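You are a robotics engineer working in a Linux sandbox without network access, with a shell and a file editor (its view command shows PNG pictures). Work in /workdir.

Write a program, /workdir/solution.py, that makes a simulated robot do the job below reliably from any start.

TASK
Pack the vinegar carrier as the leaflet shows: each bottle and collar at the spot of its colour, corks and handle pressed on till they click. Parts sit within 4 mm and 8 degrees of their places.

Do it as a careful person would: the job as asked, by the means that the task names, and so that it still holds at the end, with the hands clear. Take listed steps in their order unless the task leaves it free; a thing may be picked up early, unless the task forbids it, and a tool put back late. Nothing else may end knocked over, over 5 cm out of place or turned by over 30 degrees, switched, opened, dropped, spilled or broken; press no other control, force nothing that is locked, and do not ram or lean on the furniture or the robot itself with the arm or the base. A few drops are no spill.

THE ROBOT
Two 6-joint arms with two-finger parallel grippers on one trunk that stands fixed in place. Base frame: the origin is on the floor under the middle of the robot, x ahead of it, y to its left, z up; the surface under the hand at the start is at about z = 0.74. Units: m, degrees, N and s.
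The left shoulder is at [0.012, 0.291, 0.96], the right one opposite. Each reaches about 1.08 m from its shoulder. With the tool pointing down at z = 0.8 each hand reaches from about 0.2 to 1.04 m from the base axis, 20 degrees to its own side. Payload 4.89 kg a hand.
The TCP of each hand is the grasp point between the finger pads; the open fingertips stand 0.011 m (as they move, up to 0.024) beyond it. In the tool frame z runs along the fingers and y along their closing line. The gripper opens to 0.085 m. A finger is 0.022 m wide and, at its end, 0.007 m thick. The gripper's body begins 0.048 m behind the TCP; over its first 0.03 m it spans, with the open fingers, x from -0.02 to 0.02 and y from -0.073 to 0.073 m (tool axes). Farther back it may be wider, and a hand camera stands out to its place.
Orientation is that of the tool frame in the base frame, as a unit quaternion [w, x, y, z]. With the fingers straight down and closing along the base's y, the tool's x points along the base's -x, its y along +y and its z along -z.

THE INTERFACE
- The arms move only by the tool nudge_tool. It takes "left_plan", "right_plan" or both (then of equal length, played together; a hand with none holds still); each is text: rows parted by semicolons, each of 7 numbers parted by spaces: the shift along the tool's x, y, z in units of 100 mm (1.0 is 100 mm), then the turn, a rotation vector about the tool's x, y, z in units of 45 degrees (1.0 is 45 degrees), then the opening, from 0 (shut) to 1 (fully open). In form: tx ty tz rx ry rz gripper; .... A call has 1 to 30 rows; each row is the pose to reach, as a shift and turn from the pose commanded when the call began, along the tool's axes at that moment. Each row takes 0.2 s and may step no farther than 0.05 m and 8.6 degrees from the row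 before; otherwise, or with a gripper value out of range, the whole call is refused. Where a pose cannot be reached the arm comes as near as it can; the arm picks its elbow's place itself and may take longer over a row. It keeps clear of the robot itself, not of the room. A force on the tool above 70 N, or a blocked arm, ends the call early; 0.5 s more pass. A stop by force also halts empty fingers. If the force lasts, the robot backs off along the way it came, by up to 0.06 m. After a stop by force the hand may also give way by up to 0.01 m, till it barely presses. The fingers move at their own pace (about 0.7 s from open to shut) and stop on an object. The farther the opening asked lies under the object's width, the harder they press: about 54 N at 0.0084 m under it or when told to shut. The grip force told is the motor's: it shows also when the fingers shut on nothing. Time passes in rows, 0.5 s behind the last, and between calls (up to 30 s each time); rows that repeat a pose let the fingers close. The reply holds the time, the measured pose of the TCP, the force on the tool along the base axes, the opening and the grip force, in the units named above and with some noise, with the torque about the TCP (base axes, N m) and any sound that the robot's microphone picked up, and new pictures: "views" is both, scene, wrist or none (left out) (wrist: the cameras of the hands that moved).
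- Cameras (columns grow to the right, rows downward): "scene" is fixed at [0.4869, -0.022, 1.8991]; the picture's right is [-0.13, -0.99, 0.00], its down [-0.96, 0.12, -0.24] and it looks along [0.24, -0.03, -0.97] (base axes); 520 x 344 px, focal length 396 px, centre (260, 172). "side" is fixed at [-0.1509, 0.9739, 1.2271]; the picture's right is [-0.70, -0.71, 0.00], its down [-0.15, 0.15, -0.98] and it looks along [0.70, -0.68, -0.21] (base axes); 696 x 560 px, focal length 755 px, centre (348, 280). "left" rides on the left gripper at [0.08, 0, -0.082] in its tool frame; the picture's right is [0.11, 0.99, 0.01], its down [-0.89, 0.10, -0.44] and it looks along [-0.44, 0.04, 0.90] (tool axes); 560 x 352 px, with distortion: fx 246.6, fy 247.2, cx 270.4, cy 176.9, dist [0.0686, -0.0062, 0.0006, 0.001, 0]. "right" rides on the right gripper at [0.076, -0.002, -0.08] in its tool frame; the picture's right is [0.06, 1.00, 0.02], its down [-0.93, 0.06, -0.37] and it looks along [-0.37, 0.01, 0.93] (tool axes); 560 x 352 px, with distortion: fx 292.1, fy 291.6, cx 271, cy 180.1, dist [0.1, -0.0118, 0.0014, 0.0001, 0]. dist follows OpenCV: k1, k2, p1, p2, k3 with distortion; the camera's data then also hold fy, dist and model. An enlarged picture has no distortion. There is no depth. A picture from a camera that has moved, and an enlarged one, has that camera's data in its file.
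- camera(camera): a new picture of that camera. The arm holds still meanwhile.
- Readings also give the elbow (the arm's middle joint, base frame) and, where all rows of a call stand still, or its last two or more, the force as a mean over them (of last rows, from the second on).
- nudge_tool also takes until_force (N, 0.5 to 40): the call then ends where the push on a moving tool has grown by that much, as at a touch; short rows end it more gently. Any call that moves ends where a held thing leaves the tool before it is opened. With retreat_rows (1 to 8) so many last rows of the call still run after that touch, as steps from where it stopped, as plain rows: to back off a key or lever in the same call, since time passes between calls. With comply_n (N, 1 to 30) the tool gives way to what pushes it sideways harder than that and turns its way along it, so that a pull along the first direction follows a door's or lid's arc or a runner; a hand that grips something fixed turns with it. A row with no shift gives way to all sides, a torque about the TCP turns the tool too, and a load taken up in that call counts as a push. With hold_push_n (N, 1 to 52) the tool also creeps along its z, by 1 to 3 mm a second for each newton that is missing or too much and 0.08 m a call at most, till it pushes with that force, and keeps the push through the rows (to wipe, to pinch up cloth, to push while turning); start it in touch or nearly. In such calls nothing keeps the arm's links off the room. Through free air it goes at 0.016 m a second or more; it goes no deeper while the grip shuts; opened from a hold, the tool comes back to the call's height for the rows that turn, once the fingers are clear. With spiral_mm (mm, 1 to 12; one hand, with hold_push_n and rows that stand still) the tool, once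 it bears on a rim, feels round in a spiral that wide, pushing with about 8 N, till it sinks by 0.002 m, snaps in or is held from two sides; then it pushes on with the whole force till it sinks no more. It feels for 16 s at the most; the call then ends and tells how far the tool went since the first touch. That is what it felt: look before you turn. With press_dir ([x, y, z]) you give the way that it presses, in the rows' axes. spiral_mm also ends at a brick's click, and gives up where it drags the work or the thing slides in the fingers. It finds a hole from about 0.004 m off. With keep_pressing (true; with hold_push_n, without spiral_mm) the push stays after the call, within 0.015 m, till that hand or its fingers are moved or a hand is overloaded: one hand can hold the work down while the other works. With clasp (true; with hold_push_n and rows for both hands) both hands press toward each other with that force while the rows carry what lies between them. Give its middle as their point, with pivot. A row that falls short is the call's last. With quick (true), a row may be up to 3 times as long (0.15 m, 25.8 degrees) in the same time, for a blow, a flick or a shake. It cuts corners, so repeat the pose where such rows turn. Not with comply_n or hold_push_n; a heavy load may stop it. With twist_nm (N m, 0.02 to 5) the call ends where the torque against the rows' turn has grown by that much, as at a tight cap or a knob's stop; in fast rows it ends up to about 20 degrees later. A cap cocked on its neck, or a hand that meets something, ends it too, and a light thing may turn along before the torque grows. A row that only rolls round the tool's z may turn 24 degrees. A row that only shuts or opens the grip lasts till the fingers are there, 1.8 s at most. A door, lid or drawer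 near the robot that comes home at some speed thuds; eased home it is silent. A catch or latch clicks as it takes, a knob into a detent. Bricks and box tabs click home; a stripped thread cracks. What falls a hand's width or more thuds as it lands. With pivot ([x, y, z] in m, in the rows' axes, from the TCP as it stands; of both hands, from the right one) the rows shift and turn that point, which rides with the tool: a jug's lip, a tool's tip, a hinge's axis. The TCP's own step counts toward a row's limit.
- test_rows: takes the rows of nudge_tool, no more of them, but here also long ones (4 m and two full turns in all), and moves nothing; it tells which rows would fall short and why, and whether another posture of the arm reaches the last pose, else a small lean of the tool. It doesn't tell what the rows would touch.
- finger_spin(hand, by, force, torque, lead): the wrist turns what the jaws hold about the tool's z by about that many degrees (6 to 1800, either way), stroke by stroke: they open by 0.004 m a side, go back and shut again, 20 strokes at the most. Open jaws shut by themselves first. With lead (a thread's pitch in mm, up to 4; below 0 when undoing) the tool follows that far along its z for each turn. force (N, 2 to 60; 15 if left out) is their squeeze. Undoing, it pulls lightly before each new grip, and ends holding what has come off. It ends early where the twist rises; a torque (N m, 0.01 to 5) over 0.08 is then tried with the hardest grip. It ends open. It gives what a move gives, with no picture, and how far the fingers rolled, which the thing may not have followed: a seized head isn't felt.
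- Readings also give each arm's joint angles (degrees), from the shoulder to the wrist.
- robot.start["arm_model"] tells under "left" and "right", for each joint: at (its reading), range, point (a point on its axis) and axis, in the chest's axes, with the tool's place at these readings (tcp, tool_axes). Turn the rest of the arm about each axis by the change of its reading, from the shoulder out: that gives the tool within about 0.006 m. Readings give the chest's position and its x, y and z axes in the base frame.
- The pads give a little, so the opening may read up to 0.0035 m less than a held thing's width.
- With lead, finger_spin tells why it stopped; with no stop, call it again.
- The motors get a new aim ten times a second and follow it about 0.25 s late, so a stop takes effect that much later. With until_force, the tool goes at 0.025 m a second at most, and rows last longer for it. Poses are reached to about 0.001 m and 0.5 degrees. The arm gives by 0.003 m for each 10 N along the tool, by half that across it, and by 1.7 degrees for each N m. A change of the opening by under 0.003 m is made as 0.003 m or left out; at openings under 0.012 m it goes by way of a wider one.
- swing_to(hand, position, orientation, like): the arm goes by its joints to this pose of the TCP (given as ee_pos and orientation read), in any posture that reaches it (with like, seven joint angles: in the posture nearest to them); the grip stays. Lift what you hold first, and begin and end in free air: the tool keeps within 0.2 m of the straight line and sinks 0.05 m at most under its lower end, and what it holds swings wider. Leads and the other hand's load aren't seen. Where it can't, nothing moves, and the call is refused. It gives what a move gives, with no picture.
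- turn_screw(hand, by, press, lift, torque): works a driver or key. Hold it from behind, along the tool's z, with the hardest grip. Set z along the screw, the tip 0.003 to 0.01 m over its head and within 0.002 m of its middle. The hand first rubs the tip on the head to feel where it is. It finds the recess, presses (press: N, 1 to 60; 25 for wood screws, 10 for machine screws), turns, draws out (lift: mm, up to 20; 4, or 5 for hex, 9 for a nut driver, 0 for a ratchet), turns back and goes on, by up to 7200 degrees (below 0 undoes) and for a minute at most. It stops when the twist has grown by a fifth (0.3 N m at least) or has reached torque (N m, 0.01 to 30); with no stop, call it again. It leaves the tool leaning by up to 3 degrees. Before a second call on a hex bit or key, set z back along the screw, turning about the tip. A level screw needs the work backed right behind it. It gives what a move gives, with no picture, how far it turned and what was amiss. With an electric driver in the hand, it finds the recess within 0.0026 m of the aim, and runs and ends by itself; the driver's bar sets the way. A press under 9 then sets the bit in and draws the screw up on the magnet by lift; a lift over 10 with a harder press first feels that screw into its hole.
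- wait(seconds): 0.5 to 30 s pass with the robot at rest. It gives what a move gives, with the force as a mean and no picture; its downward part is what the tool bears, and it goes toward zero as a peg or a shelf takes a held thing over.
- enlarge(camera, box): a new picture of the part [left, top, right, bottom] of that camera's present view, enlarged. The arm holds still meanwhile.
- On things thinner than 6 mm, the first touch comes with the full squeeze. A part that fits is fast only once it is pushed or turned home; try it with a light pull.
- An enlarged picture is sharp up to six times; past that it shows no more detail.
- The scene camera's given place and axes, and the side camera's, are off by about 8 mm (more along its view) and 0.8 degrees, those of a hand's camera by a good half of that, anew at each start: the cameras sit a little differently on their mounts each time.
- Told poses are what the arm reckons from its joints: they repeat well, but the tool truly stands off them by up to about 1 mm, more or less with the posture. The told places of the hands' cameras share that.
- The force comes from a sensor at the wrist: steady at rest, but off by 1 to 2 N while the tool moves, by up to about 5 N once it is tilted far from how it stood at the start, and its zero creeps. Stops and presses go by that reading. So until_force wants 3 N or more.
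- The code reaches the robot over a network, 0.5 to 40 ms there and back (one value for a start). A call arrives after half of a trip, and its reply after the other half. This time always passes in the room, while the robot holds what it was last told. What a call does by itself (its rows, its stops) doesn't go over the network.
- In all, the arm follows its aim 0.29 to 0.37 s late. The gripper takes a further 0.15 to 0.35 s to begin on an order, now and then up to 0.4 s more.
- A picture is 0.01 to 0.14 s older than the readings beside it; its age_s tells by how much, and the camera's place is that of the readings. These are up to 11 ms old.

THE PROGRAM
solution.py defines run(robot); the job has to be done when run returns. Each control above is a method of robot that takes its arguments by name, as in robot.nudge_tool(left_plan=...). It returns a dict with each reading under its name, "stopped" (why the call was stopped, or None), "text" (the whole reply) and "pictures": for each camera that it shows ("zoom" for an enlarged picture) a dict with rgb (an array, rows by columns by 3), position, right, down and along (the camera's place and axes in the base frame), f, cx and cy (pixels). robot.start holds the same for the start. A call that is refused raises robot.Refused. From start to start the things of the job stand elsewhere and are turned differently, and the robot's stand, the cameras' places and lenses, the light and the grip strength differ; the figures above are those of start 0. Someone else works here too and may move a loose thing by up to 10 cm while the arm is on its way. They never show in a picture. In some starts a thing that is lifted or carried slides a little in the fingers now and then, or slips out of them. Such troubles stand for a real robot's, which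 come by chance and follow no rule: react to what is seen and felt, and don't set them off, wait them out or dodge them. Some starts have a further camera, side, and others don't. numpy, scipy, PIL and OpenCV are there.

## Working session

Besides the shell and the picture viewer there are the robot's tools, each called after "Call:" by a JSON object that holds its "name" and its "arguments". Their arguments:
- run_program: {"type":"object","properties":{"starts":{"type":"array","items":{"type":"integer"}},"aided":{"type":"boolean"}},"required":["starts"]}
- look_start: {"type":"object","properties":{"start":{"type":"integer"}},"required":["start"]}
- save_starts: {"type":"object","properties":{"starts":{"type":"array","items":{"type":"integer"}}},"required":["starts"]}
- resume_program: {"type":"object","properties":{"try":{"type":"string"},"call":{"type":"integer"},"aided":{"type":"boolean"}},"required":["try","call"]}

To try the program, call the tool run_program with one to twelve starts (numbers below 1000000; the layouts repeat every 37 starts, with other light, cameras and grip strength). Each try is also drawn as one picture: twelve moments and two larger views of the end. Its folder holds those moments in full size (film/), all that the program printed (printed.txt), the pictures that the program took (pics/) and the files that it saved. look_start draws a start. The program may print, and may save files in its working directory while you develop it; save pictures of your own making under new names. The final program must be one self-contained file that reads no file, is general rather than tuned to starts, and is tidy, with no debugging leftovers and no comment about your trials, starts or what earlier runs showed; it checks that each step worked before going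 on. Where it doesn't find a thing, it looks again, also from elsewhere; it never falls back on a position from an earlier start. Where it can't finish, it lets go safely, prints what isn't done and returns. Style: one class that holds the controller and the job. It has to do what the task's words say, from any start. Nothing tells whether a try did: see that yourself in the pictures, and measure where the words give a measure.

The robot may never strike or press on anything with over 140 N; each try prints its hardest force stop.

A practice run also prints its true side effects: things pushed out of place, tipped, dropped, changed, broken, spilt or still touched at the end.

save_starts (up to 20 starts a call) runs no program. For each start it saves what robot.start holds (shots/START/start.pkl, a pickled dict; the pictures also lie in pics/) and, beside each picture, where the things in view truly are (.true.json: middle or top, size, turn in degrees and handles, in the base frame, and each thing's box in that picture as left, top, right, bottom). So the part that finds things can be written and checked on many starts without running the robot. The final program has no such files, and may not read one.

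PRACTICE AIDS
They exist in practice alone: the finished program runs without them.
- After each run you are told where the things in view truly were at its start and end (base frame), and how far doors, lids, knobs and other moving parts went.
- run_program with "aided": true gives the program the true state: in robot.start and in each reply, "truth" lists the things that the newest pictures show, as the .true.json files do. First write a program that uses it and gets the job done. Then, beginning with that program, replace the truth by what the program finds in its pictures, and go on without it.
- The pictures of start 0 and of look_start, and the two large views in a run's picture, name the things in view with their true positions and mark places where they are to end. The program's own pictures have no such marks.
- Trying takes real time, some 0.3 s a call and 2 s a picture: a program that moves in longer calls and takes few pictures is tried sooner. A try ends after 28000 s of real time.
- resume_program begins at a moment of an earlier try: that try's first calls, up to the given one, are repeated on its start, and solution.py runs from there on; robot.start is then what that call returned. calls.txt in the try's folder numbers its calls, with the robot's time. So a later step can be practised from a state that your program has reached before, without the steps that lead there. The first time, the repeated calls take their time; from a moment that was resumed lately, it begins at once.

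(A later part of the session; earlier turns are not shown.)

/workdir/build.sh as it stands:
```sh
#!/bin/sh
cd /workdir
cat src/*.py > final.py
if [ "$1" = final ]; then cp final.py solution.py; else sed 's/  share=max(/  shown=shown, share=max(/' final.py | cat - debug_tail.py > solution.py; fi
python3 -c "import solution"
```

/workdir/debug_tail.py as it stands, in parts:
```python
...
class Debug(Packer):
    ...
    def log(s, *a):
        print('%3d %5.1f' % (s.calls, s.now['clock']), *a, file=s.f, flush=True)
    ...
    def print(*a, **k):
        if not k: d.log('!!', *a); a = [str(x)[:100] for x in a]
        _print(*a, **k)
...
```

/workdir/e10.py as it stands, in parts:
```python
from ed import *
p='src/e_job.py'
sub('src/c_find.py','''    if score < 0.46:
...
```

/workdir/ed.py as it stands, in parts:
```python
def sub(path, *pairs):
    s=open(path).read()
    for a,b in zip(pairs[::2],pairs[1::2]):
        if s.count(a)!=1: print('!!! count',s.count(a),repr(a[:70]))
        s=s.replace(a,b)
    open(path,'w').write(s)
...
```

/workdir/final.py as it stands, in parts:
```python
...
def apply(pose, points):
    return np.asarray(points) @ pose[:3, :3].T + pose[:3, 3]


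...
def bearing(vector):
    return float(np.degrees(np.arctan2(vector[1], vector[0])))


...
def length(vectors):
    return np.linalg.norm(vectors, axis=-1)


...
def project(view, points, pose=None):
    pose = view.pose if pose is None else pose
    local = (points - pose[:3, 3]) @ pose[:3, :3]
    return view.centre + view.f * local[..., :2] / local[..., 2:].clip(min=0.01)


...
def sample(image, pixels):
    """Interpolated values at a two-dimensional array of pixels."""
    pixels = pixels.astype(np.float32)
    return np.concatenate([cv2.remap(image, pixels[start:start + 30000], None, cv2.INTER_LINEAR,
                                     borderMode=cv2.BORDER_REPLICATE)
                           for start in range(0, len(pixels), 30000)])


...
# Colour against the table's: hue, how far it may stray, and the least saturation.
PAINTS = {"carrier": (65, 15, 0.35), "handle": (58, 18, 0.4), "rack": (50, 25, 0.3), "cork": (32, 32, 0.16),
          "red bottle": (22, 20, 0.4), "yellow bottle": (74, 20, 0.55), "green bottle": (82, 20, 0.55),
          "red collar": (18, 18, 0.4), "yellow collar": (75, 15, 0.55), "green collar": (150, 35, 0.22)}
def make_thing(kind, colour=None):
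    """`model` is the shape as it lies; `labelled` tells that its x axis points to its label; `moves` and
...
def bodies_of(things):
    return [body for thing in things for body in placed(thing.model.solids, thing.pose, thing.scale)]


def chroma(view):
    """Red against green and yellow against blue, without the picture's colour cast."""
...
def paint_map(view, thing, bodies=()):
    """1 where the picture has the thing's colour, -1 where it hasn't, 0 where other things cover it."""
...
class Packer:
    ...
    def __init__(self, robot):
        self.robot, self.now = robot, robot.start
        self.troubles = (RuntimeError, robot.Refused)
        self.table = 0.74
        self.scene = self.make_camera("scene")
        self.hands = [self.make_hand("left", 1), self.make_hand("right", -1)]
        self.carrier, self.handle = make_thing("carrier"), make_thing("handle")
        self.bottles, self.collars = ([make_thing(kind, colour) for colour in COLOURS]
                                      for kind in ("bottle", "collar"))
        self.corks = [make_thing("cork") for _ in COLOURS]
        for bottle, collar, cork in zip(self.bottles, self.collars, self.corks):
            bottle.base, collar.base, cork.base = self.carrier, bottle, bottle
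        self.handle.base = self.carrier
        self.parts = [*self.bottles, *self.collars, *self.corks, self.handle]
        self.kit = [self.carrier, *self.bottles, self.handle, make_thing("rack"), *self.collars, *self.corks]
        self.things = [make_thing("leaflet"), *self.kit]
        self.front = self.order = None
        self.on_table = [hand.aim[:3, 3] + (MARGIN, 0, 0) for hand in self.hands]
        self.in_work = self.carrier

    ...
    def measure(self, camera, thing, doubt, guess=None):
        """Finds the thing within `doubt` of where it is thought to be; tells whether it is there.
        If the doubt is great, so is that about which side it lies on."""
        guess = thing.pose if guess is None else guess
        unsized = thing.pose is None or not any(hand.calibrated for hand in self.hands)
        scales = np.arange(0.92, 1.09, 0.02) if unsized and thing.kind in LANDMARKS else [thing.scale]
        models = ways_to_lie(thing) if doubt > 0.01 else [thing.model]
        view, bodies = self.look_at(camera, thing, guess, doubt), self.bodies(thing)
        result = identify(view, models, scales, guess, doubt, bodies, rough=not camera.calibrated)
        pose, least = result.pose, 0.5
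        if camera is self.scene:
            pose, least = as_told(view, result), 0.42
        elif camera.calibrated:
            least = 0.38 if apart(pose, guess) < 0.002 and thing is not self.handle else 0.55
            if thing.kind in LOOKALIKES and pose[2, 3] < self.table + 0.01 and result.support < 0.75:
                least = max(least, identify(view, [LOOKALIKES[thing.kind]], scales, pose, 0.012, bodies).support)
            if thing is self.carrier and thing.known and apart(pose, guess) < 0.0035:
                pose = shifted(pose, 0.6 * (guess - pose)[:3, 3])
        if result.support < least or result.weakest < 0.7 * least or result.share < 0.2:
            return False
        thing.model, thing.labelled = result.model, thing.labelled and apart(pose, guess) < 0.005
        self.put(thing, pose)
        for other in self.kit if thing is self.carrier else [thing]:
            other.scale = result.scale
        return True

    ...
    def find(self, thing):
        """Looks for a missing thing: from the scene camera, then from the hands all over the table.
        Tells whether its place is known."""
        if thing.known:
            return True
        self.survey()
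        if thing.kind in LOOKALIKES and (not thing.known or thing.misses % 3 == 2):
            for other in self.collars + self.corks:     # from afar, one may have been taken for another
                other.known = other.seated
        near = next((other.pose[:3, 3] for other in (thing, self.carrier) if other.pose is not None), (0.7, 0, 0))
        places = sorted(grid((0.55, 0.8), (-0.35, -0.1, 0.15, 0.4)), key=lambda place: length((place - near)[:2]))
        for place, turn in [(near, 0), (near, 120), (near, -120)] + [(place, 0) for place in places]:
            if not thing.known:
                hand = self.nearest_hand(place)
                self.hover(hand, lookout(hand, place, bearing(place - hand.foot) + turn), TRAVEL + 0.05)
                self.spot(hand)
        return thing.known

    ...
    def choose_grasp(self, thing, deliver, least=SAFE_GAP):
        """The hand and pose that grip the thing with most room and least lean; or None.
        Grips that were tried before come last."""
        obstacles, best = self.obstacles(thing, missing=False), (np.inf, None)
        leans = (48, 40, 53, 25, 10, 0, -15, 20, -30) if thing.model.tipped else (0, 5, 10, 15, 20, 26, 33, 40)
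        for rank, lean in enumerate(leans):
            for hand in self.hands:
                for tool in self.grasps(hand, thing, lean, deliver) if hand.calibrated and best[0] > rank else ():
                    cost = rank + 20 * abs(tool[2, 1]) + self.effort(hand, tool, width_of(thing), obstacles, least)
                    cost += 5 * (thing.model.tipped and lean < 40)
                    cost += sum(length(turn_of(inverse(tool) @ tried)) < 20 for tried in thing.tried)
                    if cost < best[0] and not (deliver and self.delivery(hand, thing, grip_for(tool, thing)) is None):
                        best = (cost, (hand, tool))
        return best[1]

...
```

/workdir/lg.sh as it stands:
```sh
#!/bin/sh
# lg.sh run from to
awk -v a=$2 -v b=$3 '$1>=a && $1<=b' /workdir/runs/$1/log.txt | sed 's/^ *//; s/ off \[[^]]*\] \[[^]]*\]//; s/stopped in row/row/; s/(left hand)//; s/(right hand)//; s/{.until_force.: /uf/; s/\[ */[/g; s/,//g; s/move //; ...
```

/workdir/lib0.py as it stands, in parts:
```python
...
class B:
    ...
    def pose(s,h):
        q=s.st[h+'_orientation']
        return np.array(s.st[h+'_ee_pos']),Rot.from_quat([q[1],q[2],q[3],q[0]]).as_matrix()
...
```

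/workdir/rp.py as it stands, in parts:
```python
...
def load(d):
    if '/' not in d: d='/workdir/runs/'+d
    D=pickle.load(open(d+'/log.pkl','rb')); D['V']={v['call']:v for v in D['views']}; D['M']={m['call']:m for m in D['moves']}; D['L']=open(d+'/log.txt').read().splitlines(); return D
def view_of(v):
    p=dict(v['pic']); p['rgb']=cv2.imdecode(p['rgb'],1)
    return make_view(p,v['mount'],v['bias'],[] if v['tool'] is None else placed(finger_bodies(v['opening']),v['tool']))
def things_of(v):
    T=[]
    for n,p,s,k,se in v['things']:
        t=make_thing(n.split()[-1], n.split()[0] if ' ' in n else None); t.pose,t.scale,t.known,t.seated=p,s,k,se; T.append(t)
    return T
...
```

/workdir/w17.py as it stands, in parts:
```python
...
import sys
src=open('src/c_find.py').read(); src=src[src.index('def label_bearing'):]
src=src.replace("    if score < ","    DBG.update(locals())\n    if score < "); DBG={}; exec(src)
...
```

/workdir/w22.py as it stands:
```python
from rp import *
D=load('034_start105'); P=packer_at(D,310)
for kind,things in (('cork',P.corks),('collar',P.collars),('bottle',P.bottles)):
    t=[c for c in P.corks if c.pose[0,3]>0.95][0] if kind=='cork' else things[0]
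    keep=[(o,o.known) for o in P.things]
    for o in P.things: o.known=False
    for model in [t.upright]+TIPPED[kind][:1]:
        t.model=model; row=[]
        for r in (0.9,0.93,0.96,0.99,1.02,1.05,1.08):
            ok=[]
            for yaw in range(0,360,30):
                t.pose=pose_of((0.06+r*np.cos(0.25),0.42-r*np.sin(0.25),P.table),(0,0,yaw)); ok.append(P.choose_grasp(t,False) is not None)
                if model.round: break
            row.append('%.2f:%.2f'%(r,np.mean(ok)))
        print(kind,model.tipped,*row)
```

```bash
cd /workdir && python3 - <<'E'
import pickle,numpy as np
S=pickle.load(open('/tmp/scenes.pkl','rb'))
R=[]
for n,(p,T) in S.items():
    for x in T:
        c=np.array(x['centre']); r=min(np.hypot(c[0]-.06,c[1]-s*.42) for s in (-1,1)); R.append((round(r,3),n,n%37,x['name'][-12:]))
R.sort(reverse=True); print(len(S)); print(*R[:25],sep='\n')
E
```

```text
86
(np.float64(1.034), 60, 23, 'cork stopper')
(np.float64(1.025), 57, 20, 'negar bottle')
(np.float64(1.012), 112, 1, 'cork stopper')
(np.float64(1.012), 38, 1, 'cork stopper')
(np.float64(1.012), 1, 1, 'cork stopper')
(np.float64(1.011), 75, 1, 'cork stopper')
(np.float64(0.996), 111, 0, 'negar bottle')
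(np.float64(0.995), 74, 0, 'negar bottle')
(np.float64(0.995), 37, 0, 'negar bottle')
(np.float64(0.995), 0, 0, 'negar bottle')
(np.float64(0.973), 59, 22, 'oak handle')
(np.float64(0.972), 120, 9, 'negar bottle')
(np.float64(0.972), 83, 9, 'negar bottle')
(np.float64(0.972), 46, 9, 'negar bottle')
(np.float64(0.972), 9, 9, 'negar bottle')
(np.float64(0.969), 121, 10, 'oak handle')
(np.float64(0.969), 84, 10, 'oak handle')
(np.float64(0.969), 47, 10, 'oak handle')
(np.float64(0.969), 10, 10, 'oak handle')
(np.float64(0.962), 111, 0, 'negar bottle')
(np.float64(0.961), 74, 0, 'negar bottle')
(np.float64(0.961), 37, 0, 'negar bottle')
(np.float64(0.961), 0, 0, 'negar bottle')
(np.float64(0.943), 129, 18, 'cork stopper')
(np.float64(0.943), 92, 18, 'cork stopper')
```

Call:
{"name": "save_starts", "arguments": {"starts": [70,107,144,181,218,255,69,71,72,73]}}

```text
shots/70: start.pkl, pics/000_scene.true.json, pics/000_right.true.json, pics/000_left.true.json, pics/000_side.true.json
shots/107: start.pkl, pics/000_scene.true.json, pics/000_right.true.json, pics/000_left.true.json, pics/000_side.true.json
shots/144: start.pkl, pics/000_scene.true.json, pics/000_right.true.json, pics/000_left.true.json, pics/000_side.true.json
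shots/181: start.pkl, pics/000_scene.true.json, pics/000_right.true.json, pics/000_left.true.json, pics/000_side.true.json
shots/218: start.pkl, pics/000_scene.true.json, pics/000_right.true.json, pics/000_left.true.json, pics/000_side.true.json
shots/255: start.pkl, pics/000_scene.true.json, pics/000_right.true.json, pics/000_left.true.json, pics/000_side.true.json
shots/69: start.pkl, pics/000_scene.true.json, pics/000_right.true.json, pics/000_left.true.json, pics/000_side.true.json
shots/71: start.pkl, pics/000_scene.true.json, pics/000_right.true.json, pics/000_left.true.json, pics/000_side.true.json
shots/72: start.pkl, pics/000_scene.true.json, pics/000_right.true.json, pics/000_left.true.json, pics/000_side.true.json
shots/73: start.pkl, pics/000_scene.true.json, pics/000_right.true.json, pics/000_left.true.json, pics/000_side.true.json
```

```bash
cd /workdir && python3 - <<'E'
import json,numpy as np,glob
for n in (70,107,144,181,218,255,69,71,72,73):
    T=[]
    for f in glob.glob(f'shots/{n}/pics/*.true.json'):
        J=json.load(open(f)); J=J['things'] if isinstance(J,dict) and 'things' in J else J; T+=J
    R={(round(float(min(np.hypot(x['centre'][0]-.06,x['centre'][1]-s*.42) for s in (-1,1))),3),x['name'][:8],tuple(x['centre'][:2])) for x in T}
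    print(n,sorted(R,reverse=True)[:2])
E
```

```text
70 [(1.05, 'tarragon', (1.046, 0.058)), (0.972, 'cork sto', (0.954, 0.038))]
107 [(1.05, 'tarragon', (1.046, 0.058)), (0.972, 'cork sto', (0.954, 0.038))]
144 [(1.05, 'tarragon', (1.046, 0.058)), (0.972, 'cork sto', (0.954, 0.038))]
181 [(1.05, 'tarragon', (1.046, 0.058)), (0.972, 'cork sto', (0.954, 0.038))]
218 [(1.05, 'tarragon', (1.046, 0.058)), (0.972, 'cork sto', (0.954, 0.038))]
255 [(1.05, 'tarragon', (1.046, 0.058)), (0.972, 'cork sto', (0.954, 0.038))]
69 [(0.987, 'oak hand', (0.954, -0.001)), (0.92, 'red neck', (0.937, -0.141))]
71 [(0.878, 'oak hand', (0.884, -0.117)), (0.808, 'raspberr', (0.854, 0.268))]
72 [(0.768, 'oak hand', (0.784, -0.163)), (0.723, 'cork sto', (0.779, -0.348))]
73 [(0.879, 'oak hand', (0.871, -0.08)), (0.837, 'cork sto', (0.886, -0.285))]
```

```bash
cd /workdir && python3 - <<'E'
from ed import sub
sub('src/c_find.py','"rack": (50, 25, 0.3)','"rack": (55, 30, 0.3)')
sub('src/e_job.py','else (0, 5, 10, 15, 20, 26, 33, 40)','else (0, 5, 10, 15, 20, 26, 33, 40, 46, 51)',
'''        if result.support < least or result.weakest''','''        if thing is self.rack:      # it half fits when it is off by one hole
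            least = 0.62
        if result.support < least or result.weakest''',
'''self.carrier, self.handle = make_thing("carrier"), make_thing("handle")''','''self.carrier, self.handle, self.rack = (make_thing(kind) for kind in ("carrier", "handle", "rack"))''',
'''self.handle, make_thing("rack"), *self.collars''','''self.handle, self.rack, *self.collars''',
'''            for other in self.collars + self.corks:     # from afar, one may have been taken for another''','''            for other in (self.rack, *self.collars, *self.corks):   # from afar, one may have been taken for another''')
E
sed -i 's/for r in (0.9,0.93,0.96,0.99,1.02,1.05,1.08)/for r in (0.96,1.02,1.04,1.05,1.06,1.07,1.08)/' w22.py; ./build.sh; python3 w22.py; awk 'length>120' final.py
```

```text
cork False 0.96:1.00 1.02:1.00 1.04:1.00 1.05:1.00 1.06:1.00 1.07:0.00 1.08:0.00
cork True 0.96:1.00 1.02:0.42 1.04:0.17 1.05:0.17 1.06:0.08 1.07:0.08 1.08:0.00
collar False 0.96:1.00 1.02:1.00 1.04:1.00 1.05:1.00 1.06:1.00 1.07:0.00 1.08:0.00
collar True 0.96:1.00 1.02:0.50 1.04:0.33 1.05:0.33 1.06:0.17 1.07:0.00 1.08:0.00
bottle False 0.96:1.00 1.02:1.00 1.04:1.00 1.05:1.00 1.06:1.00 1.07:1.00 1.08:0.00
bottle True 0.96:1.00 1.02:0.33 1.04:0.17 1.05:0.08 1.06:0.00 1.07:0.00 1.08:0.00
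```

Call:
{"name": "run_program", "arguments": {"starts": [33,70,107,144,69,71,72,73], "aided": true}}

```text
start 33: the program ran to its end; ended at 642 s after 464 calls; force stops 0; side effects: none; picture: runs/043_start33/film.png
truly, at the start (base frame, m): bottle carrier middle [0.827, 0.033, 0.848], turned -99.0 degrees; raspberry vinegar bottle middle [0.959, 0.405, 0.823], turned 65.0 degrees; red neck collar middle [0.647, -0.254, 0.743], turned -86.0 degrees; tarragon vinegar bottle middle [1.046, 0.058, 0.823], turned -125.0 degrees; green neck collar middle [0.814, -0.165, 0.743], turned -132.0 degrees; honey vinegar bottle middle [0.799, 0.232, 0.823], turned -162.0 degrees; yellow neck collar middle [0.8, -0.322, 0.743], turned 78.0 degrees; cork stopper middle [0.954, 0.038, 0.749], turned -178.0 degrees; cork stopper middle [0.89, -0.051, 0.749], turned 25.0 degrees; cork stopper middle [0.733, -0.083, 0.749], turned 60.0 degrees; oak handle middle [0.9, -0.236, 0.743], turned 105.0 degrees
truly, at the end (base frame, m): bottle carrier middle [0.662, 0.079, 0.848], turned -99.0 degrees; raspberry vinegar bottle middle [0.674, 0.141, 0.831], turned -99.0 degrees; red neck collar middle [0.674, 0.141, 0.888], turned -28.0 degrees; tarragon vinegar bottle middle [0.663, 0.079, 0.831], turned -99.0 degrees; green neck collar middle [0.663, 0.079, 0.888], turned -61.0 degrees; honey vinegar bottle middle [0.654, 0.017, 0.831], turned -99.0 degrees; yellow neck collar middle [0.654, 0.017, 0.888], turned -177.0 degrees; cork stopper middle [0.674, 0.141, 0.917], turned 98.0 degrees; cork stopper middle [0.654, 0.017, 0.917], turned 90.0 degrees; cork stopper middle [0.663, 0.079, 0.917], turned 125.0 degrees; oak handle middle [0.662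, 0.079, 0.953], turned -99.0 degrees
Setback: the red collar has moved
The carrier is packed.
off 1.6/0 1.0/0 2.4/0 1.6 1.0 2.4 1.6 1.0 2.4 1.1
calls 464 clock 641.9 cpu 47 carrier bottle bottle

start 70: the program ran to its end; ended at 672 s after 495 calls; force stops 0; side effects: none; picture: runs/043_start70/film.png
truly, at the start (base frame, m): bottle carrier middle [0.827, 0.033, 0.848], turned -99.0 degrees; raspberry vinegar bottle middle [0.959, 0.405, 0.823], turned 65.0 degrees; red neck collar middle [0.647, -0.254, 0.743], turned -86.0 degrees; tarragon vinegar bottle middle [1.046, 0.058, 0.823], turned -125.0 degrees; green neck collar middle [0.814, -0.165, 0.743], turned -132.0 degrees; honey vinegar bottle middle [0.799, 0.232, 0.823], turned -162.0 degrees; yellow neck collar middle [0.8, -0.322, 0.743], turned 78.0 degrees; cork stopper middle [0.954, 0.038, 0.749], turned -178.0 degrees; cork stopper middle [0.89, -0.051, 0.749], turned 25.0 degrees; cork stopper middle [0.733, -0.083, 0.749], turned 60.0 degrees; oak handle middle [0.9, -0.236, 0.743], turned 105.0 degrees
truly, at the end (base frame, m): bottle carrier middle [0.663, 0.078, 0.848], turned -99.0 degrees; raspberry vinegar bottle middle [0.673, 0.142, 0.831], turned -98.0 degrees; red neck collar middle [0.673, 0.142, 0.888], turned -11.0 degrees; tarragon vinegar bottle middle [0.664, 0.079, 0.831], turned -100.0 degrees; green neck collar middle [0.664, 0.079, 0.888], turned -84.0 degrees; honey vinegar bottle middle [0.652, 0.016, 0.831], turned -99.0 degrees; yellow neck collar middle [0.652, 0.016, 0.888], turned -174.0 degrees; cork stopper middle [0.664, 0.079, 0.917], turned 98.0 degrees; cork stopper middle [0.652, 0.016, 0.917], turned 92.0 degrees;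 cork stopper middle [0.673, 0.142, 0.917], turned 126.0 degrees; oak handle middle [0.663, 0.078, 0.953], turned 81.0 degrees
Setback: the green collar has moved
Setback: stopped in row 5 (right hand): the held thing left the tool; the commanded pose is now the 
The carrier is packed.
off 1.6/1 1.4/-1 1.2/0 1.6 T3 1.4 1.2 1.6 1.4 1.2 1.1
calls 495 clock 672.2 cpu 49 carrier bottle bottle

start 107: the program ran to its end; ended at 617 s after 443 calls; force stops 0; side effects: none; picture: runs/043_start107/film.png
truly, at the start (base frame, m): bottle carrier middle [0.827, 0.033, 0.848], turned -99.0 degrees; raspberry vinegar bottle middle [0.959, 0.405, 0.823], turned 65.0 degrees; red neck collar middle [0.647, -0.254, 0.743], turned -86.0 degrees; tarragon vinegar bottle middle [1.046, 0.058, 0.823], turned -125.0 degrees; green neck collar middle [0.814, -0.165, 0.743], turned -132.0 degrees; honey vinegar bottle middle [0.799, 0.232, 0.823], turned -162.0 degrees; yellow neck collar middle [0.8, -0.322, 0.743], turned 78.0 degrees; cork stopper middle [0.954, 0.038, 0.749], turned -178.0 degrees; cork stopper middle [0.89, -0.051, 0.749], turned 25.0 degrees; cork stopper middle [0.733, -0.083, 0.749], turned 60.0 degrees; oak handle middle [0.9, -0.236, 0.743], turned 105.0 degrees
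truly, at the end (base frame, m): bottle carrier middle [0.662, 0.078, 0.848], turned -99.0 degrees; raspberry vinegar bottle middle [0.674, 0.14, 0.831], turned -99.0 degrees; red neck collar middle [0.674, 0.14, 0.888], turned -12.0 degrees; tarragon vinegar bottle middle [0.663, 0.077, 0.831], turned -100.0 degrees; green neck collar middle [0.663, 0.077, 0.888], turned -61.0 degrees; honey vinegar bottle middle [0.653, 0.014, 0.831], turned -98.0 degrees; yellow neck collar middle [0.653, 0.014, 0.888], turned -177.0 degrees; cork stopper middle [0.663, 0.077, 0.917], turned 97.0 degrees; cork stopper middle [0.653, 0.014, 0.917], turned 91.0 degrees; cork stopper middle [0.674, 0.14, 0.917], turned 126.0 degrees; oak handle middle [0.662, 0.078, 0.953], turned 80.0 degrees
Setback: the handle has moved
The carrier is packed.
off 1.7/0 1.4/-1 2.1/1 1.8 1.4 2.1 1.7 1.4 2.1 0.9
calls 443 clock 617.3 cpu 42 carrier bottle bottle

start 144: the program ran to its end; ended at 595 s after 421 calls; force stops 0; side effects: none; picture: runs/043_start144/film.png
truly, at the start (base frame, m): bottle carrier middle [0.827, 0.033, 0.848], turned -99.0 degrees; raspberry vinegar bottle middle [0.959, 0.405, 0.823], turned 65.0 degrees; red neck collar middle [0.647, -0.254, 0.743], turned -86.0 degrees; tarragon vinegar bottle middle [1.046, 0.058, 0.823], turned -125.0 degrees; green neck collar middle [0.814, -0.165, 0.743], turned -132.0 degrees; honey vinegar bottle middle [0.799, 0.232, 0.823], turned -162.0 degrees; yellow neck collar middle [0.8, -0.322, 0.743], turned 78.0 degrees; cork stopper middle [0.954, 0.038, 0.749], turned -178.0 degrees; cork stopper middle [0.89, -0.051, 0.749], turned 25.0 degrees; cork stopper middle [0.733, -0.083, 0.749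], turned 60.0 degrees; oak handle middle [0.9, -0.236, 0.743], turned 105.0 degrees
truly, at the end (base frame, m): bottle carrier middle [0.662, 0.079, 0.848], turned -99.0 degrees; raspberry vinegar bottle middle [0.673, 0.143, 0.831], turned -101.0 degrees; red neck collar middle [0.673, 0.143, 0.888], turned -11.0 degrees; tarragon vinegar bottle middle [0.663, 0.078, 0.831], turned -101.0 degrees; green neck collar middle [0.663, 0.078, 0.888], turned -60.0 degrees; honey vinegar bottle middle [0.653, 0.017, 0.831], turned -99.0 degrees; yellow neck collar middle [0.652, 0.016, 0.888], turned -174.0 degrees; cork stopper middle [0.673, 0.143, 0.917], turned 88.0 degrees; cork stopper middle [0.653, 0.017, 0.917], turned 91.0 degrees; cork stopper middle [0.663, 0.078, 0.917], turned 125.0 degrees; oak handle middle [0.662, 0.079, 0.953], turned -99.0 degrees
The carrier is packed.
off 1.8/-2 1.4/-2 1.4/0 1.8 1.4 0.7 1.8 1.4 1.4 1.0
calls 421 clock 595.0 cpu 39 carrier bottle bottle

start 69: the program ran to its end; ended at 628 s after 462 calls; force stops 0; side effects: none; picture: runs/043_start69/film.png
truly, at the start (base frame, m): bottle carrier middle [0.749, 0.148, 0.852], turned -117.0 degrees; raspberry vinegar bottle middle [0.768, 0.569, 0.829], turned 44.0 degrees; red neck collar middle [0.937, -0.141, 0.755], turned 30.0 degrees; tarragon vinegar bottle middle [0.806, 0.367, 0.829], turned -76.0 degrees; green neck collar middle [0.871, -0.004, 0.755], turned 140.0 degrees; honey vinegar bottle middle [0.708, 0.418, 0.829], turned -25.0 degrees; yellow neck collar middle [0.784, -0.017, 0.755], turned -112.0 degrees; cork stopper middle [0.873, -0.156, 0.761], turned -143.0 degrees; cork stopper middle [0.891, 0.134, 0.761], turned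 -115.0 degrees; cork stopper middle [0.774, -0.189, 0.761], turned -178.0 degrees; oak handle middle [0.954, -0.001, 0.755], turned -81.0 degrees
truly, at the end (base frame, m): bottle carrier middle [0.646, 0.086, 0.852], turned -117.0 degrees; raspberry vinegar bottle middle [0.673, 0.137, 0.837], turned -118.0 degrees; red neck collar middle [0.673, 0.137, 0.89], turned -114.0 degrees; tarragon vinegar bottle middle [0.647, 0.085, 0.837], turned -120.0 degrees; green neck collar middle [0.647, 0.085, 0.89], turned -176.0 degrees; honey vinegar bottle middle [0.62, 0.032, 0.837], turned -118.0 degrees; yellow neck collar middle [0.62, 0.032, 0.89], turned -54.0 degrees; cork stopper middle [0.647, 0.085, 0.916], turned -90.0 degrees; cork stopper middle [0.62, 0.032, 0.916], turned -41.0 degrees; cork stopper middle [0.673, 0.137, 0.916], turned -125.0 degrees; oak handle middle [0.646, 0.086, 0.95], turned 63.0 degrees
Setback: the fingers missed the red collar
Setback: stopped in row 5 (left hand): the held thing left the tool; the commanded pose is now the m
The carrier is packed.
off 1.3/-1 1.5/-3 2.1/-1 1.3 1.6 2.1 1.2 1.4 2.0 1.6
calls 462 clock 627.8 cpu 43 carrier handle handle

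start 71: the program ran to its end; ended at 520 s after 377 calls; force stops 0; side effects: none; picture: runs/043_start71/film.png
truly, at the start (base frame, m): bottle carrier middle [0.7, 0.036, 0.86], turned 177.0 degrees; raspberry vinegar bottle middle [0.854, 0.268, 0.834], turned -166.0 degrees; red neck collar middle [0.749, -0.2, 0.752], turned 110.0 degrees; tarragon vinegar bottle middle [0.621, 0.311, 0.834], turned 170.0 degrees; green neck collar middle [0.84, -0.29, 0.752], turned 35.0 degrees; honey vinegar bottle middle [0.832, 0.417, 0.834], turned -111.0 degrees; yellow neck collar middle [0.602, -0.041, 0.752], turned 11.0 degrees; cork stopper middle [0.516, -0.053, 0.759], turned 69.0 degrees; cork stopper middle [0.656, -0.332, 0.759], turned 44.0 degrees; cork stopper middle [0.516, -0.222, 0.759], turned 31.0 degrees; oak handle middle [0.884, -0.117, 0.752], turned 90.0 degrees
truly, at the end (base frame, m): bottle carrier middle [0.699, 0.037, 0.86], turned 177.0 degrees; raspberry vinegar bottle middle [0.765, 0.033, 0.843], turned 177.0 degrees; red neck collar middle [0.765, 0.033, 0.901], turned 105.0 degrees; tarragon vinegar bottle middle [0.699, 0.037, 0.843], turned 176.0 degrees; green neck collar middle [0.699, 0.037, 0.901], turned 31.0 degrees; honey vinegar bottle middle [0.635, 0.04, 0.843], turned 178.0 degrees; yellow neck collar middle [0.635, 0.04, 0.901], turned 144.0 degrees; cork stopper middle [0.765, 0.033, 0.931], turned 41.0 degrees; cork stopper middle [0.699, 0.037, 0.931], turned 36.0 degrees; cork stopper middle [0.635, 0.04, 0.931], turned 18.0 degrees; oak handle middle [0.699, 0.037, 0.968], turned -3.0 degrees
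Setback: the cork has moved
The carrier is packed.
off 1.2/0 0.4/-1 1.2/1 1.3 0.5 1.3 1.2 0.0 1.1 0.7
calls 377 clock 520.4 cpu 43

start 72: the program ran to its end; ended at 581 s after 413 calls; force stops 0; side effects: none; picture: runs/043_start72/film.png
truly, at the start (base frame, m): bottle carrier middle [0.647, 0.026, 0.851], turned 43.0 degrees; raspberry vinegar bottle middle [0.77, 0.305, 0.825], turned 164.0 degrees; red neck collar middle [0.691, -0.211, 0.742], turned 21.0 degrees; tarragon vinegar bottle middle [0.649, 0.262, 0.825], turned -14.0 degrees; green neck collar middle [0.666, -0.141, 0.742], turned -92.0 degrees; honey vinegar bottle middle [0.484, 0.248, 0.825], turned 143.0 degrees; yellow neck collar middle [0.642, -0.347, 0.742], turned -118.0 degrees; cork stopper middle [0.779, -0.348, 0.748], turned 60.0 degrees; cork stopper middle [0.53, -0.243, 0.748], turned -126.0 degrees; cork stopper middle [0.558, -0.096, 0.748], turned 8.0 degrees; oak handle middle [0.784, -0.163, 0.742], turned 101.0 degrees
truly, at the end (base frame, m): bottle carrier middle [0.648, 0.026, 0.851], turned 43.0 degrees; raspberry vinegar bottle middle [0.6, -0.018, 0.833], turned 41.0 degrees; red neck collar middle [0.6, -0.018, 0.893], turned 58.0 degrees; tarragon vinegar bottle middle [0.649, 0.026, 0.833], turned 41.0 degrees; green neck collar middle [0.649, 0.026, 0.893], turned -45.0 degrees; honey vinegar bottle middle [0.698, 0.071, 0.833], turned 41.0 degrees; yellow neck collar middle [0.698, 0.071, 0.893], turned -93.0 degrees; cork stopper middle [0.649, 0.026, 0.923], turned 108.0 degrees; cork stopper middle [0.6, -0.018, 0.923], turned -88.0 degrees; cork stopper middle [0.698, 0.071, 0.923], turned 32.0 degrees; oak handle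 middle [0.648, 0.026, 0.96], turned -138.0 degrees
Setback: the yellow collar has moved
The carrier is packed.
off 1.1/-2 1.1/-2 1.3/-2 1.0 1.0 1.3 1.0 1.0 1.3 0.2
calls 413 clock 581.1 cpu 77

start 73: the program ran to its end; ended at 552 s after 410 calls; force stops 0; side effects: none; picture: runs/043_start73/film.png
truly, at the start (base frame, m): bottle carrier middle [0.726, 0.109, 0.861], turned -168.0 degrees; raspberry vinegar bottle middle [0.86, 0.201, 0.835], turned -149.0 degrees; red neck collar middle [0.673, -0.355, 0.752], turned 167.0 degrees; tarragon vinegar bottle middle [0.755, 0.212, 0.835], turned 94.0 degrees; green neck collar middle [0.819, -0.273, 0.752], turned -118.0 degrees; honey vinegar bottle middle [0.7, 0.4, 0.835], turned 27.0 degrees; yellow neck collar middle [0.76, -0.072, 0.752], turned 150.0 degrees; cork stopper middle [0.856, -0.398, 0.759], turned -2.0 degrees; cork stopper middle [0.749, -0.014, 0.759], turned 4.0 degrees; cork stopper middle [0.886, -0.285, 0.759], turned -52.0 degrees; oak handle middle [0.871, -0.08, 0.752], turned -119.0 degrees
truly, at the end (base frame, m): bottle carrier middle [0.637, 0.065, 0.861], turned -168.0 degrees; raspberry vinegar bottle middle [0.701, 0.079, 0.843], turned -169.0 degrees; red neck collar middle [0.701, 0.079, 0.903], turned -178.0 degrees; tarragon vinegar bottle middle [0.636, 0.066, 0.843], turned -167.0 degrees; green neck collar middle [0.636, 0.066, 0.903], turned -104.0 degrees; honey vinegar bottle middle [0.573, 0.051, 0.843], turned -169.0 degrees; yellow neck collar middle [0.573, 0.051, 0.903], turned 87.0 degrees; cork stopper middle [0.636, 0.066, 0.933], turned 20.0 degrees; cork stopper middle [0.573, 0.051, 0.933], turned -35.0 degrees;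 oak handle middle [0.637, 0.065, 0.97], turned -168.0 degrees
The carrier is packed.
off 0.6/-1 1.5/1 0.6/-1 0.3 1.4 0.3 0.5 1.5 0.5 0.8
calls 410 clock 551.9 cpu 41 carrier
```

```bash
cd /workdir && n=$(grep -m1 "fingers missed" runs/043_start69/log.txt | awk '{print $1}'); ./lg.sh 043_start69 $((n-34)) $((n+12)) | awk 'NR<=13 || NR>=33'; echo; n=$(grep -m1 "bring green bottle" runs/043_start33/log.txt | awk '{print $1}'); ./lg.sh 043_start33 $((n-1)) $((n+17))
```

```text
180 M right rack True sup 0.86/0.77 sh 0.91 [753. -68. 747.9] d [0.7 -3.8] 
181 M right cork True sup 1.00/1.00 sh 0.75 [774.4 -189.2 747.9] d [0.9 -4.6] err [0.4 -0.2 0.1] tilt 0
182 M right cork True sup 0.88/0.84 sh 1.00 [873.3 -156.4 747.9] d [0.2 -3.5] err [0.3 -0.4 0.1] tilt 0
183 r 4 [936.7 -143.1 1046.8] F [-1.4 0.1 -0.6] op 47.3/47.2 g 0.1 
184 r 6 [937. -142.9 811.6] F [-0.9 -1.1 -0.9] op 47.3/47.2 g 0.1 
185 ** moved red neck collar [933. -118. 755.] by 23 tilt 0
185 M right red collar True sup 0.99/0.98 sh 1.00 [936. -137.5 747.9] d [-1.8 4.4] err [3. -19.5 0.5] tilt 0
186 r 2 [935.3 -138.7 792.2] F [-2.0 -0.7 -0.5] op 47.3/47.2 g 0.0 
187 r 5 [935. -139. 774.9] F [-1.4 0.7 -0.5] op 47.3/47.2 g 0.1 uf6} 
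188 r 3 [935. -139. 774.9] F [-1.3 0.6 -0.3] op 35.3/35.7 g 0.0 
189 r 3 [935. -139. 774.9] F [-1.6 0.6 -0.3] op 31.2/31.2 g 0.1 
190 r 3 [935. -139. 774.9] F [-1.1 0.6 -0.5] op 36.5/35.7 g 0.0 
191 r 3 [935. -139. 774.9] F [-1.4 0.6 -0.3] op 31.2/30.9 g 0.0 
211 r 3 [935. -139. 774.9] F [-1.3 0.5 -0.3] op 28.3/27.9 g 0.0 
212 r 3 [935. -139. 774.9] F [-1.2 0.4 -0.4] op 36.5/35.7 g 0.1 
213 r 3 [935. -139. 774.9] F [-1.3 0.5 -0.4] op 27.1/27.6 g 0.0 
214 r 3 [935. -139. 774.9] F [-1.4 0.7 -0.3] op 47.3/47.2 g 0.0 
214 !! Setback: the fingers missed the red collar
214 == pack red collar
215 r 7 [935.3 -137.5 1048.3] F [-0.9 0.2 -0.2] op 47.3/47.2 g 0.1 
216 r 4 [879.6 -155.2 1048.4] F [-0.1 -0.5 -0.2] op 47.3/47.2 g 0.1 
217 ** moved red neck collar [923. -48. 755.] by 71 tilt 0
217 M right red collar False sup 0.07/0.02 sh 1.00 [953.3 -124. 747.9] d [17.3 13.5] err [30.3 -76. 0.5] tilt 0
219 M right red collar True sup 0.98/0.96 sh 1.00 [922.8 -49.2 747.9] d [-1.1 -0.8] err [-0.2 -1.2 0.5] tilt 0
220 r 3 [920.4 -48.7 1047.4] F [-2.2 -0.5 0.4] op 47.3/47.2 g 0.1 
221 r 6 [920.9 -49.6 812.2] F [-1.0 0.5 -0.1] op 47.3/47.2 g 0.1 
222 M right red collar True sup 1.00/1.00 sh 1.00 [922.7 -48.4 747.9] d [-0.2 0.8] err [-0.3 -0.4 0.5] tilt 0
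223 r 2 [920.8 -48.9 793.1] F [-1.2 -0.1 -0.1] op 47.3/47.2 g 0.1 
224 r 5 [921. -49. 776.4] F [-2.3 -0.3 -0.2] op 47.3/47.2 g 0.1 uf6} 
225 r 3 [921. -49. 776.4] F [-2.0 -0.3 -0.1] op 36.5/35.7 g 0.1 
226 r 3 [920.6 -47.9 776.4] F [-1.5 0.2 -0.2] op 31.2/31.2 g 0.0 

136 label green bottle True 0
136 == bring green bottle
137 l 6 [1036.6 60.2 1034.4] F [0.4 0.7 0.1] op 42.0/41.5 g 0.1 
138 l 2 [1036.9 61.2 961.2] F [0.9 0.8 1.3] op 42.0/41.5 g 0.0 
139 M left green bottle True sup 0.81/0.72 sh 0.76 [1046.5 58.5 734.9] d [0.8 -0.3] err [0.5 0.5 -0.5] tilt 0
140 l 2 [1037.6 60.4 941.1] F [1.1 0.1 0.4] op 42.0/41.5 g 0.1 
141 l 10 [1037.4 60.4 902.9] F [0.6 0.9 1.1] op 42.0/41.5 g 0.2 uf6} 
142 l 3 [1037.4 60.6 902.8] F [0.6 1.4 0.9] op 24.8/0.0 g 69.3 
143 took green bottle sup 0.79/0.76 sh 0.85 [52. 0.1 61.8] d [0.4 0.2 -0.6] raw [0. 0. 0.] -0.0 err [-0.4 0.3 -0.5] tilt 0
144 l 14 [769.8 4.5 951.4] F [0.5 0.7 -5.9] op 24.8/0.0 g 69.6 
145 grip green bottle sup 0.82/0.80 sh 0.82 [52.6 -0.2 62.1] d [0.6 -0.3 0.3] raw [0.6 -0.3 0.3] 1.2 err [-0.4 0.3 -0.6] tilt 0
146 l 1 [768.8 5.8 943.4] F [1.0 0.6 -5.5] op 24.8/0.0 g 69.6 
147 l 12 [768.7 5.1 903.2] F [0.7 0.7 -2.3] op 24.8/0.0 g 70.0 uf4} row 12 : touch 
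148 l 3 [768.7 5.1 903.2] F [0.4 0.8 0.4] op 41.6/41.5 g 0.0 
149 l 4 [768.6 5.7 1035. ] F [0.6 0.5 0.3] op 41.6/41.5 g 0.1 
150 l 17 [319.8 500.6 1118.1] F [0.5 0.3 -0.3] op 41.6/41.5 g 0.0 
151 r 15 [724.3 -32.1 1032.3] F [0.7 -0.8 0.5] op 41.3/41.5 g 0.0 
152 M right green bottle True sup 0.85/0.81 sh 1.00 [776.2 -2.4 734.9] d [0.6 -0.7] err [-0.8 0.6 -0.5] tilt 0
```

View /workdir/runs/043_start33/film.png

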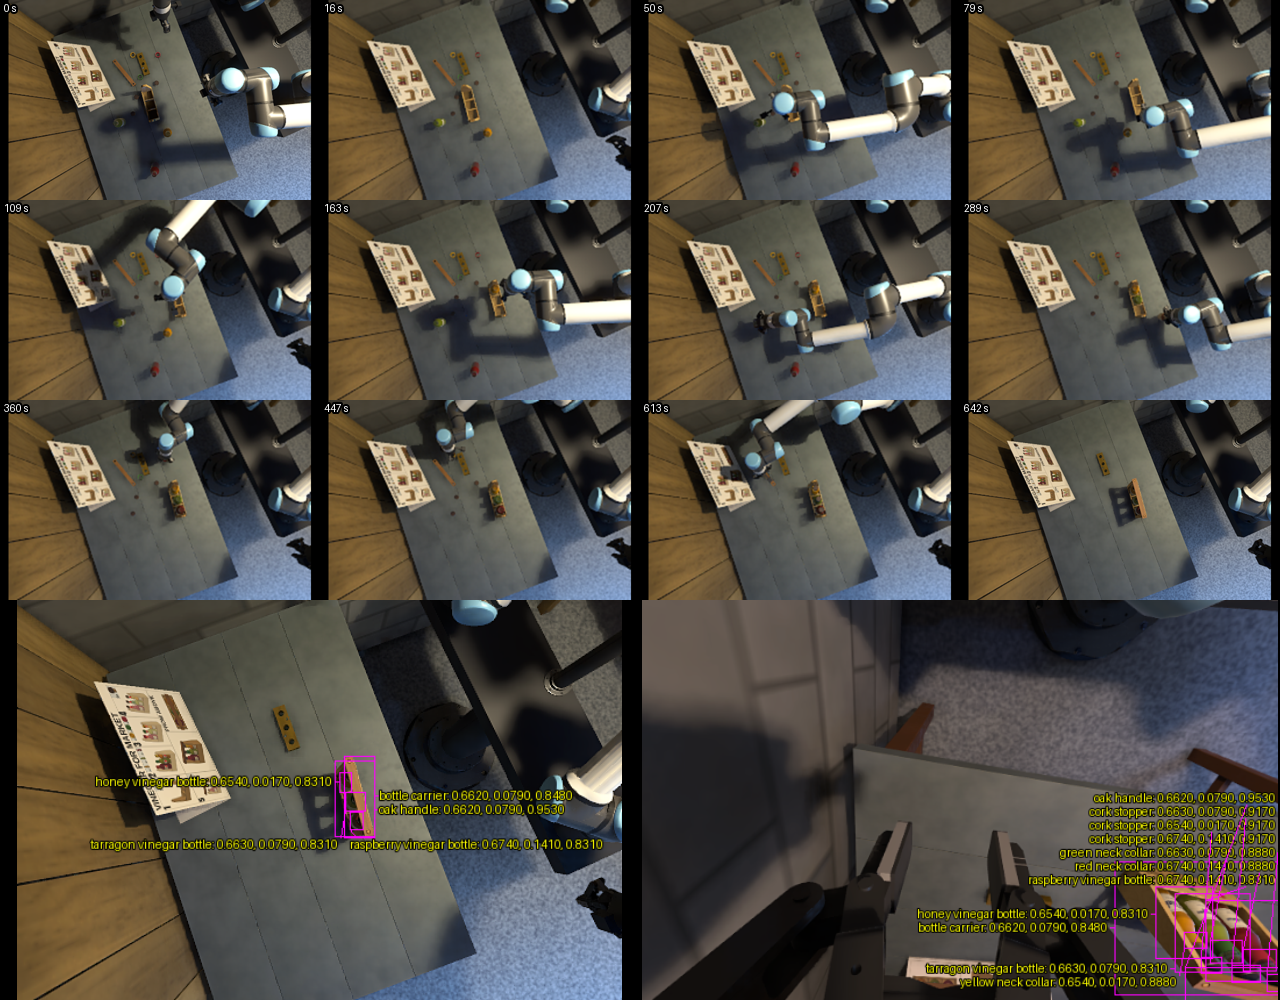

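```bash
cd /workdir && cat > w27.py <<'E'
from rp import *
import os,collections
seen={}
for d in sorted(glob.glob('runs/*_start*')):
    n=int(d.split('start')[1])
    if os.path.exists(d+'/log.pkl') and int(d[5:8])>=15: seen[n]=d
N={'carrier':'carrier','handle':'handle','red bottle': 'rasp', 'green bottle': 'tarr', 'yellow bottle': 'honey', 'red collar': 'red neck', 'green collar': 'green neck', 'yellow collar': 'yellow neck','cork':'cork'}
H=collections.defaultdict(list); W=[]
for n,d in sorted(seen.items()):
    D=load(d)
    v0=[v for v in D['views'] if v['cam']=='scene'][0]
    v=[v for v in D['views'] if v['cam']!='scene'][0]
    sc=[w for w in D['views'] if w['cam']=='scene' and w['call']<v['call']][-1]
    view=view_of(v0); w={}
    for t in things_of(sc):
        if t.pose is None or t.name not in N: continue
        if not any(N[t.name] in x['name'] and length((t.pose[:3,3]-x['centre'])[:2])<.04 for x in v0['truth']): continue
        px=project(view,apply(t.pose,t.model.skin*t.scale))[None]
        C=sample(chroma(view),px)[0]; c=np.median(C,axis=0)
        p=sample(paint_map(view,t),px)[0]; r,g,_=p.clip(min=.01)@sample(view.rgb,px)[0]+1; w[t.name]=r/g
        H[t.name].append((bearing(c)%360 if 'green c' in t.name else bearing(c),length(c),p.mean(),n))
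    if 'green bottle' in w and 'yellow bottle' in w: W.append(w['yellow bottle']/w['green bottle'])
for k,h in H.items():
    h=np.array(h); o=np.argsort(h[:,2])[:4]
    print(k,PAINTS[k],len(h),'hue',np.percentile(h[:,0],(0,2,50,98,100)).round(),'sat',np.percentile(h[:,1],(0,2,50)),'paint',[(int(h[i,3]),round(float(h[i,2]),2)) for i in o])
print(np.sort(W)[:5])
E
timeout 550 python3 w27.py
```

```text
carrier (65, 15, 0.35) 121 hue [55. 58. 65. 73. 76.] sat [0.28 0.33 0.46] paint [(103, 0.32), (57, 0.32), (12, 0.46), (42, 0.51)]
red bottle (22, 20, 0.4) 121 hue [-10.   3.  18.  35.  42.] sat [0.08 0.26 0.54] paint [(12, -0.16), (2, -0.16), (14, -0.02), (84, 0.03)]
handle (58, 18, 0.4) 122 hue [49. 50. 57. 64. 65.] sat [0.4  0.43 0.58] paint [(37, 0.57), (18, 0.73), (103, 0.8), (84, 0.85)]
red collar (18, 18, 0.4) 122 hue [10. 12. 22. 30. 31.] sat [0.3  0.34 0.61] paint [(95, 0.25), (56, 0.32), (129, 0.34), (152, 0.58)]
green collar (150, 35, 0.22) 118 hue [125. 132. 144. 157. 164.] sat [0.14 0.16 0.25] paint [(103, 0.01), (97, 0.24), (152, 0.25), (38, 0.29)]
yellow collar (75, 15, 0.55) 121 hue [63. 64. 70. 76. 84.] sat [0.3  0.34 0.55] paint [(104, -0.28), (57, -0.19), (121, -0.14), (56, -0.12)]
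cork (32, 32, 0.16) 289 hue [ 2. 15. 40. 51. 55.] sat [0.12 0.16 0.3 ] paint [(95, 0.19), (103, 0.35), (103, 0.47), (91, 0.47)]
green bottle (82, 20, 0.55) 80 hue [ 83.  84.  91. 100. 111.] sat [0.15 0.32 0.51] paint [(14, -0.17), (132, -0.03), (135, -0.01), (13, 0.02)]
yellow bottle (74, 20, 0.55) 80 hue [50. 55. 63. 73. 89.] sat [0.48 0.5  0.77] paint [(56, 0.11), (14, 0.14), (98, 0.16), (130, 0.17)]
[1.04 1.42 1.42 1.42 1.43]
```

```bash
cd /workdir && cat > w28.py <<'E'
from rp import *
import os,collections
seen={}
for d in sorted(glob.glob('runs/*_start*')):
    n=int(d.split('start')[1])
    if os.path.exists(d+'/log.pkl') and int(d[5:8])>=15: seen[n]=d
def hue(view,t,pose,bodies=()):
    pts=apply(pose,t.model.skin*t.scale); px=project(view,pts)[None]
    p=sample(paint_map(view,t,bodies),px)[0]; r,g,_=p.clip(min=.01)@sample(view.rgb,px)[0]+1
    return r/g
W=[];Z=[]
for n,d in sorted(seen.items()):
    D=load(d)
    v0=[v for v in D['views'] if v['cam']=='scene'][0]
    v=[v for v in D['views'] if v['cam']!='scene'][0]
    sc=[w for w in D['views'] if w['cam']=='scene' and w['call']<v['call']][-1]
    view=view_of(v0); w={}; T=things_of(sc); bodies=bodies_of([t for t in T[:3] if t.pose is not None])
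    for t in T[3:5]:
        if t.pose is None: continue
        for x in v0['truth']:
            if x['name'][:4] in('tarr','hone') and length((t.pose[:3,3]-x['centre'])[:2])<.04: w[x['name'][:4]]=hue(view,t,t.pose,bodies)
    if len(w)==2: W.append((round(float(w['hone']/w['tarr']),2),n))
    else: Z.append(n)
print(sorted(W)[:8],Z)
E
timeout 550 python3 w28.py
```

```text
[(1.04, 104), (1.42, 72), (1.42, 73), (1.42, 133), (1.43, 44), (1.44, 1), (1.44, 76), (1.44, 134)] [10, 29, 33, 42, 54, 84, 91, 92, 96, 102, 103, 124, 127, 129, 152]
```

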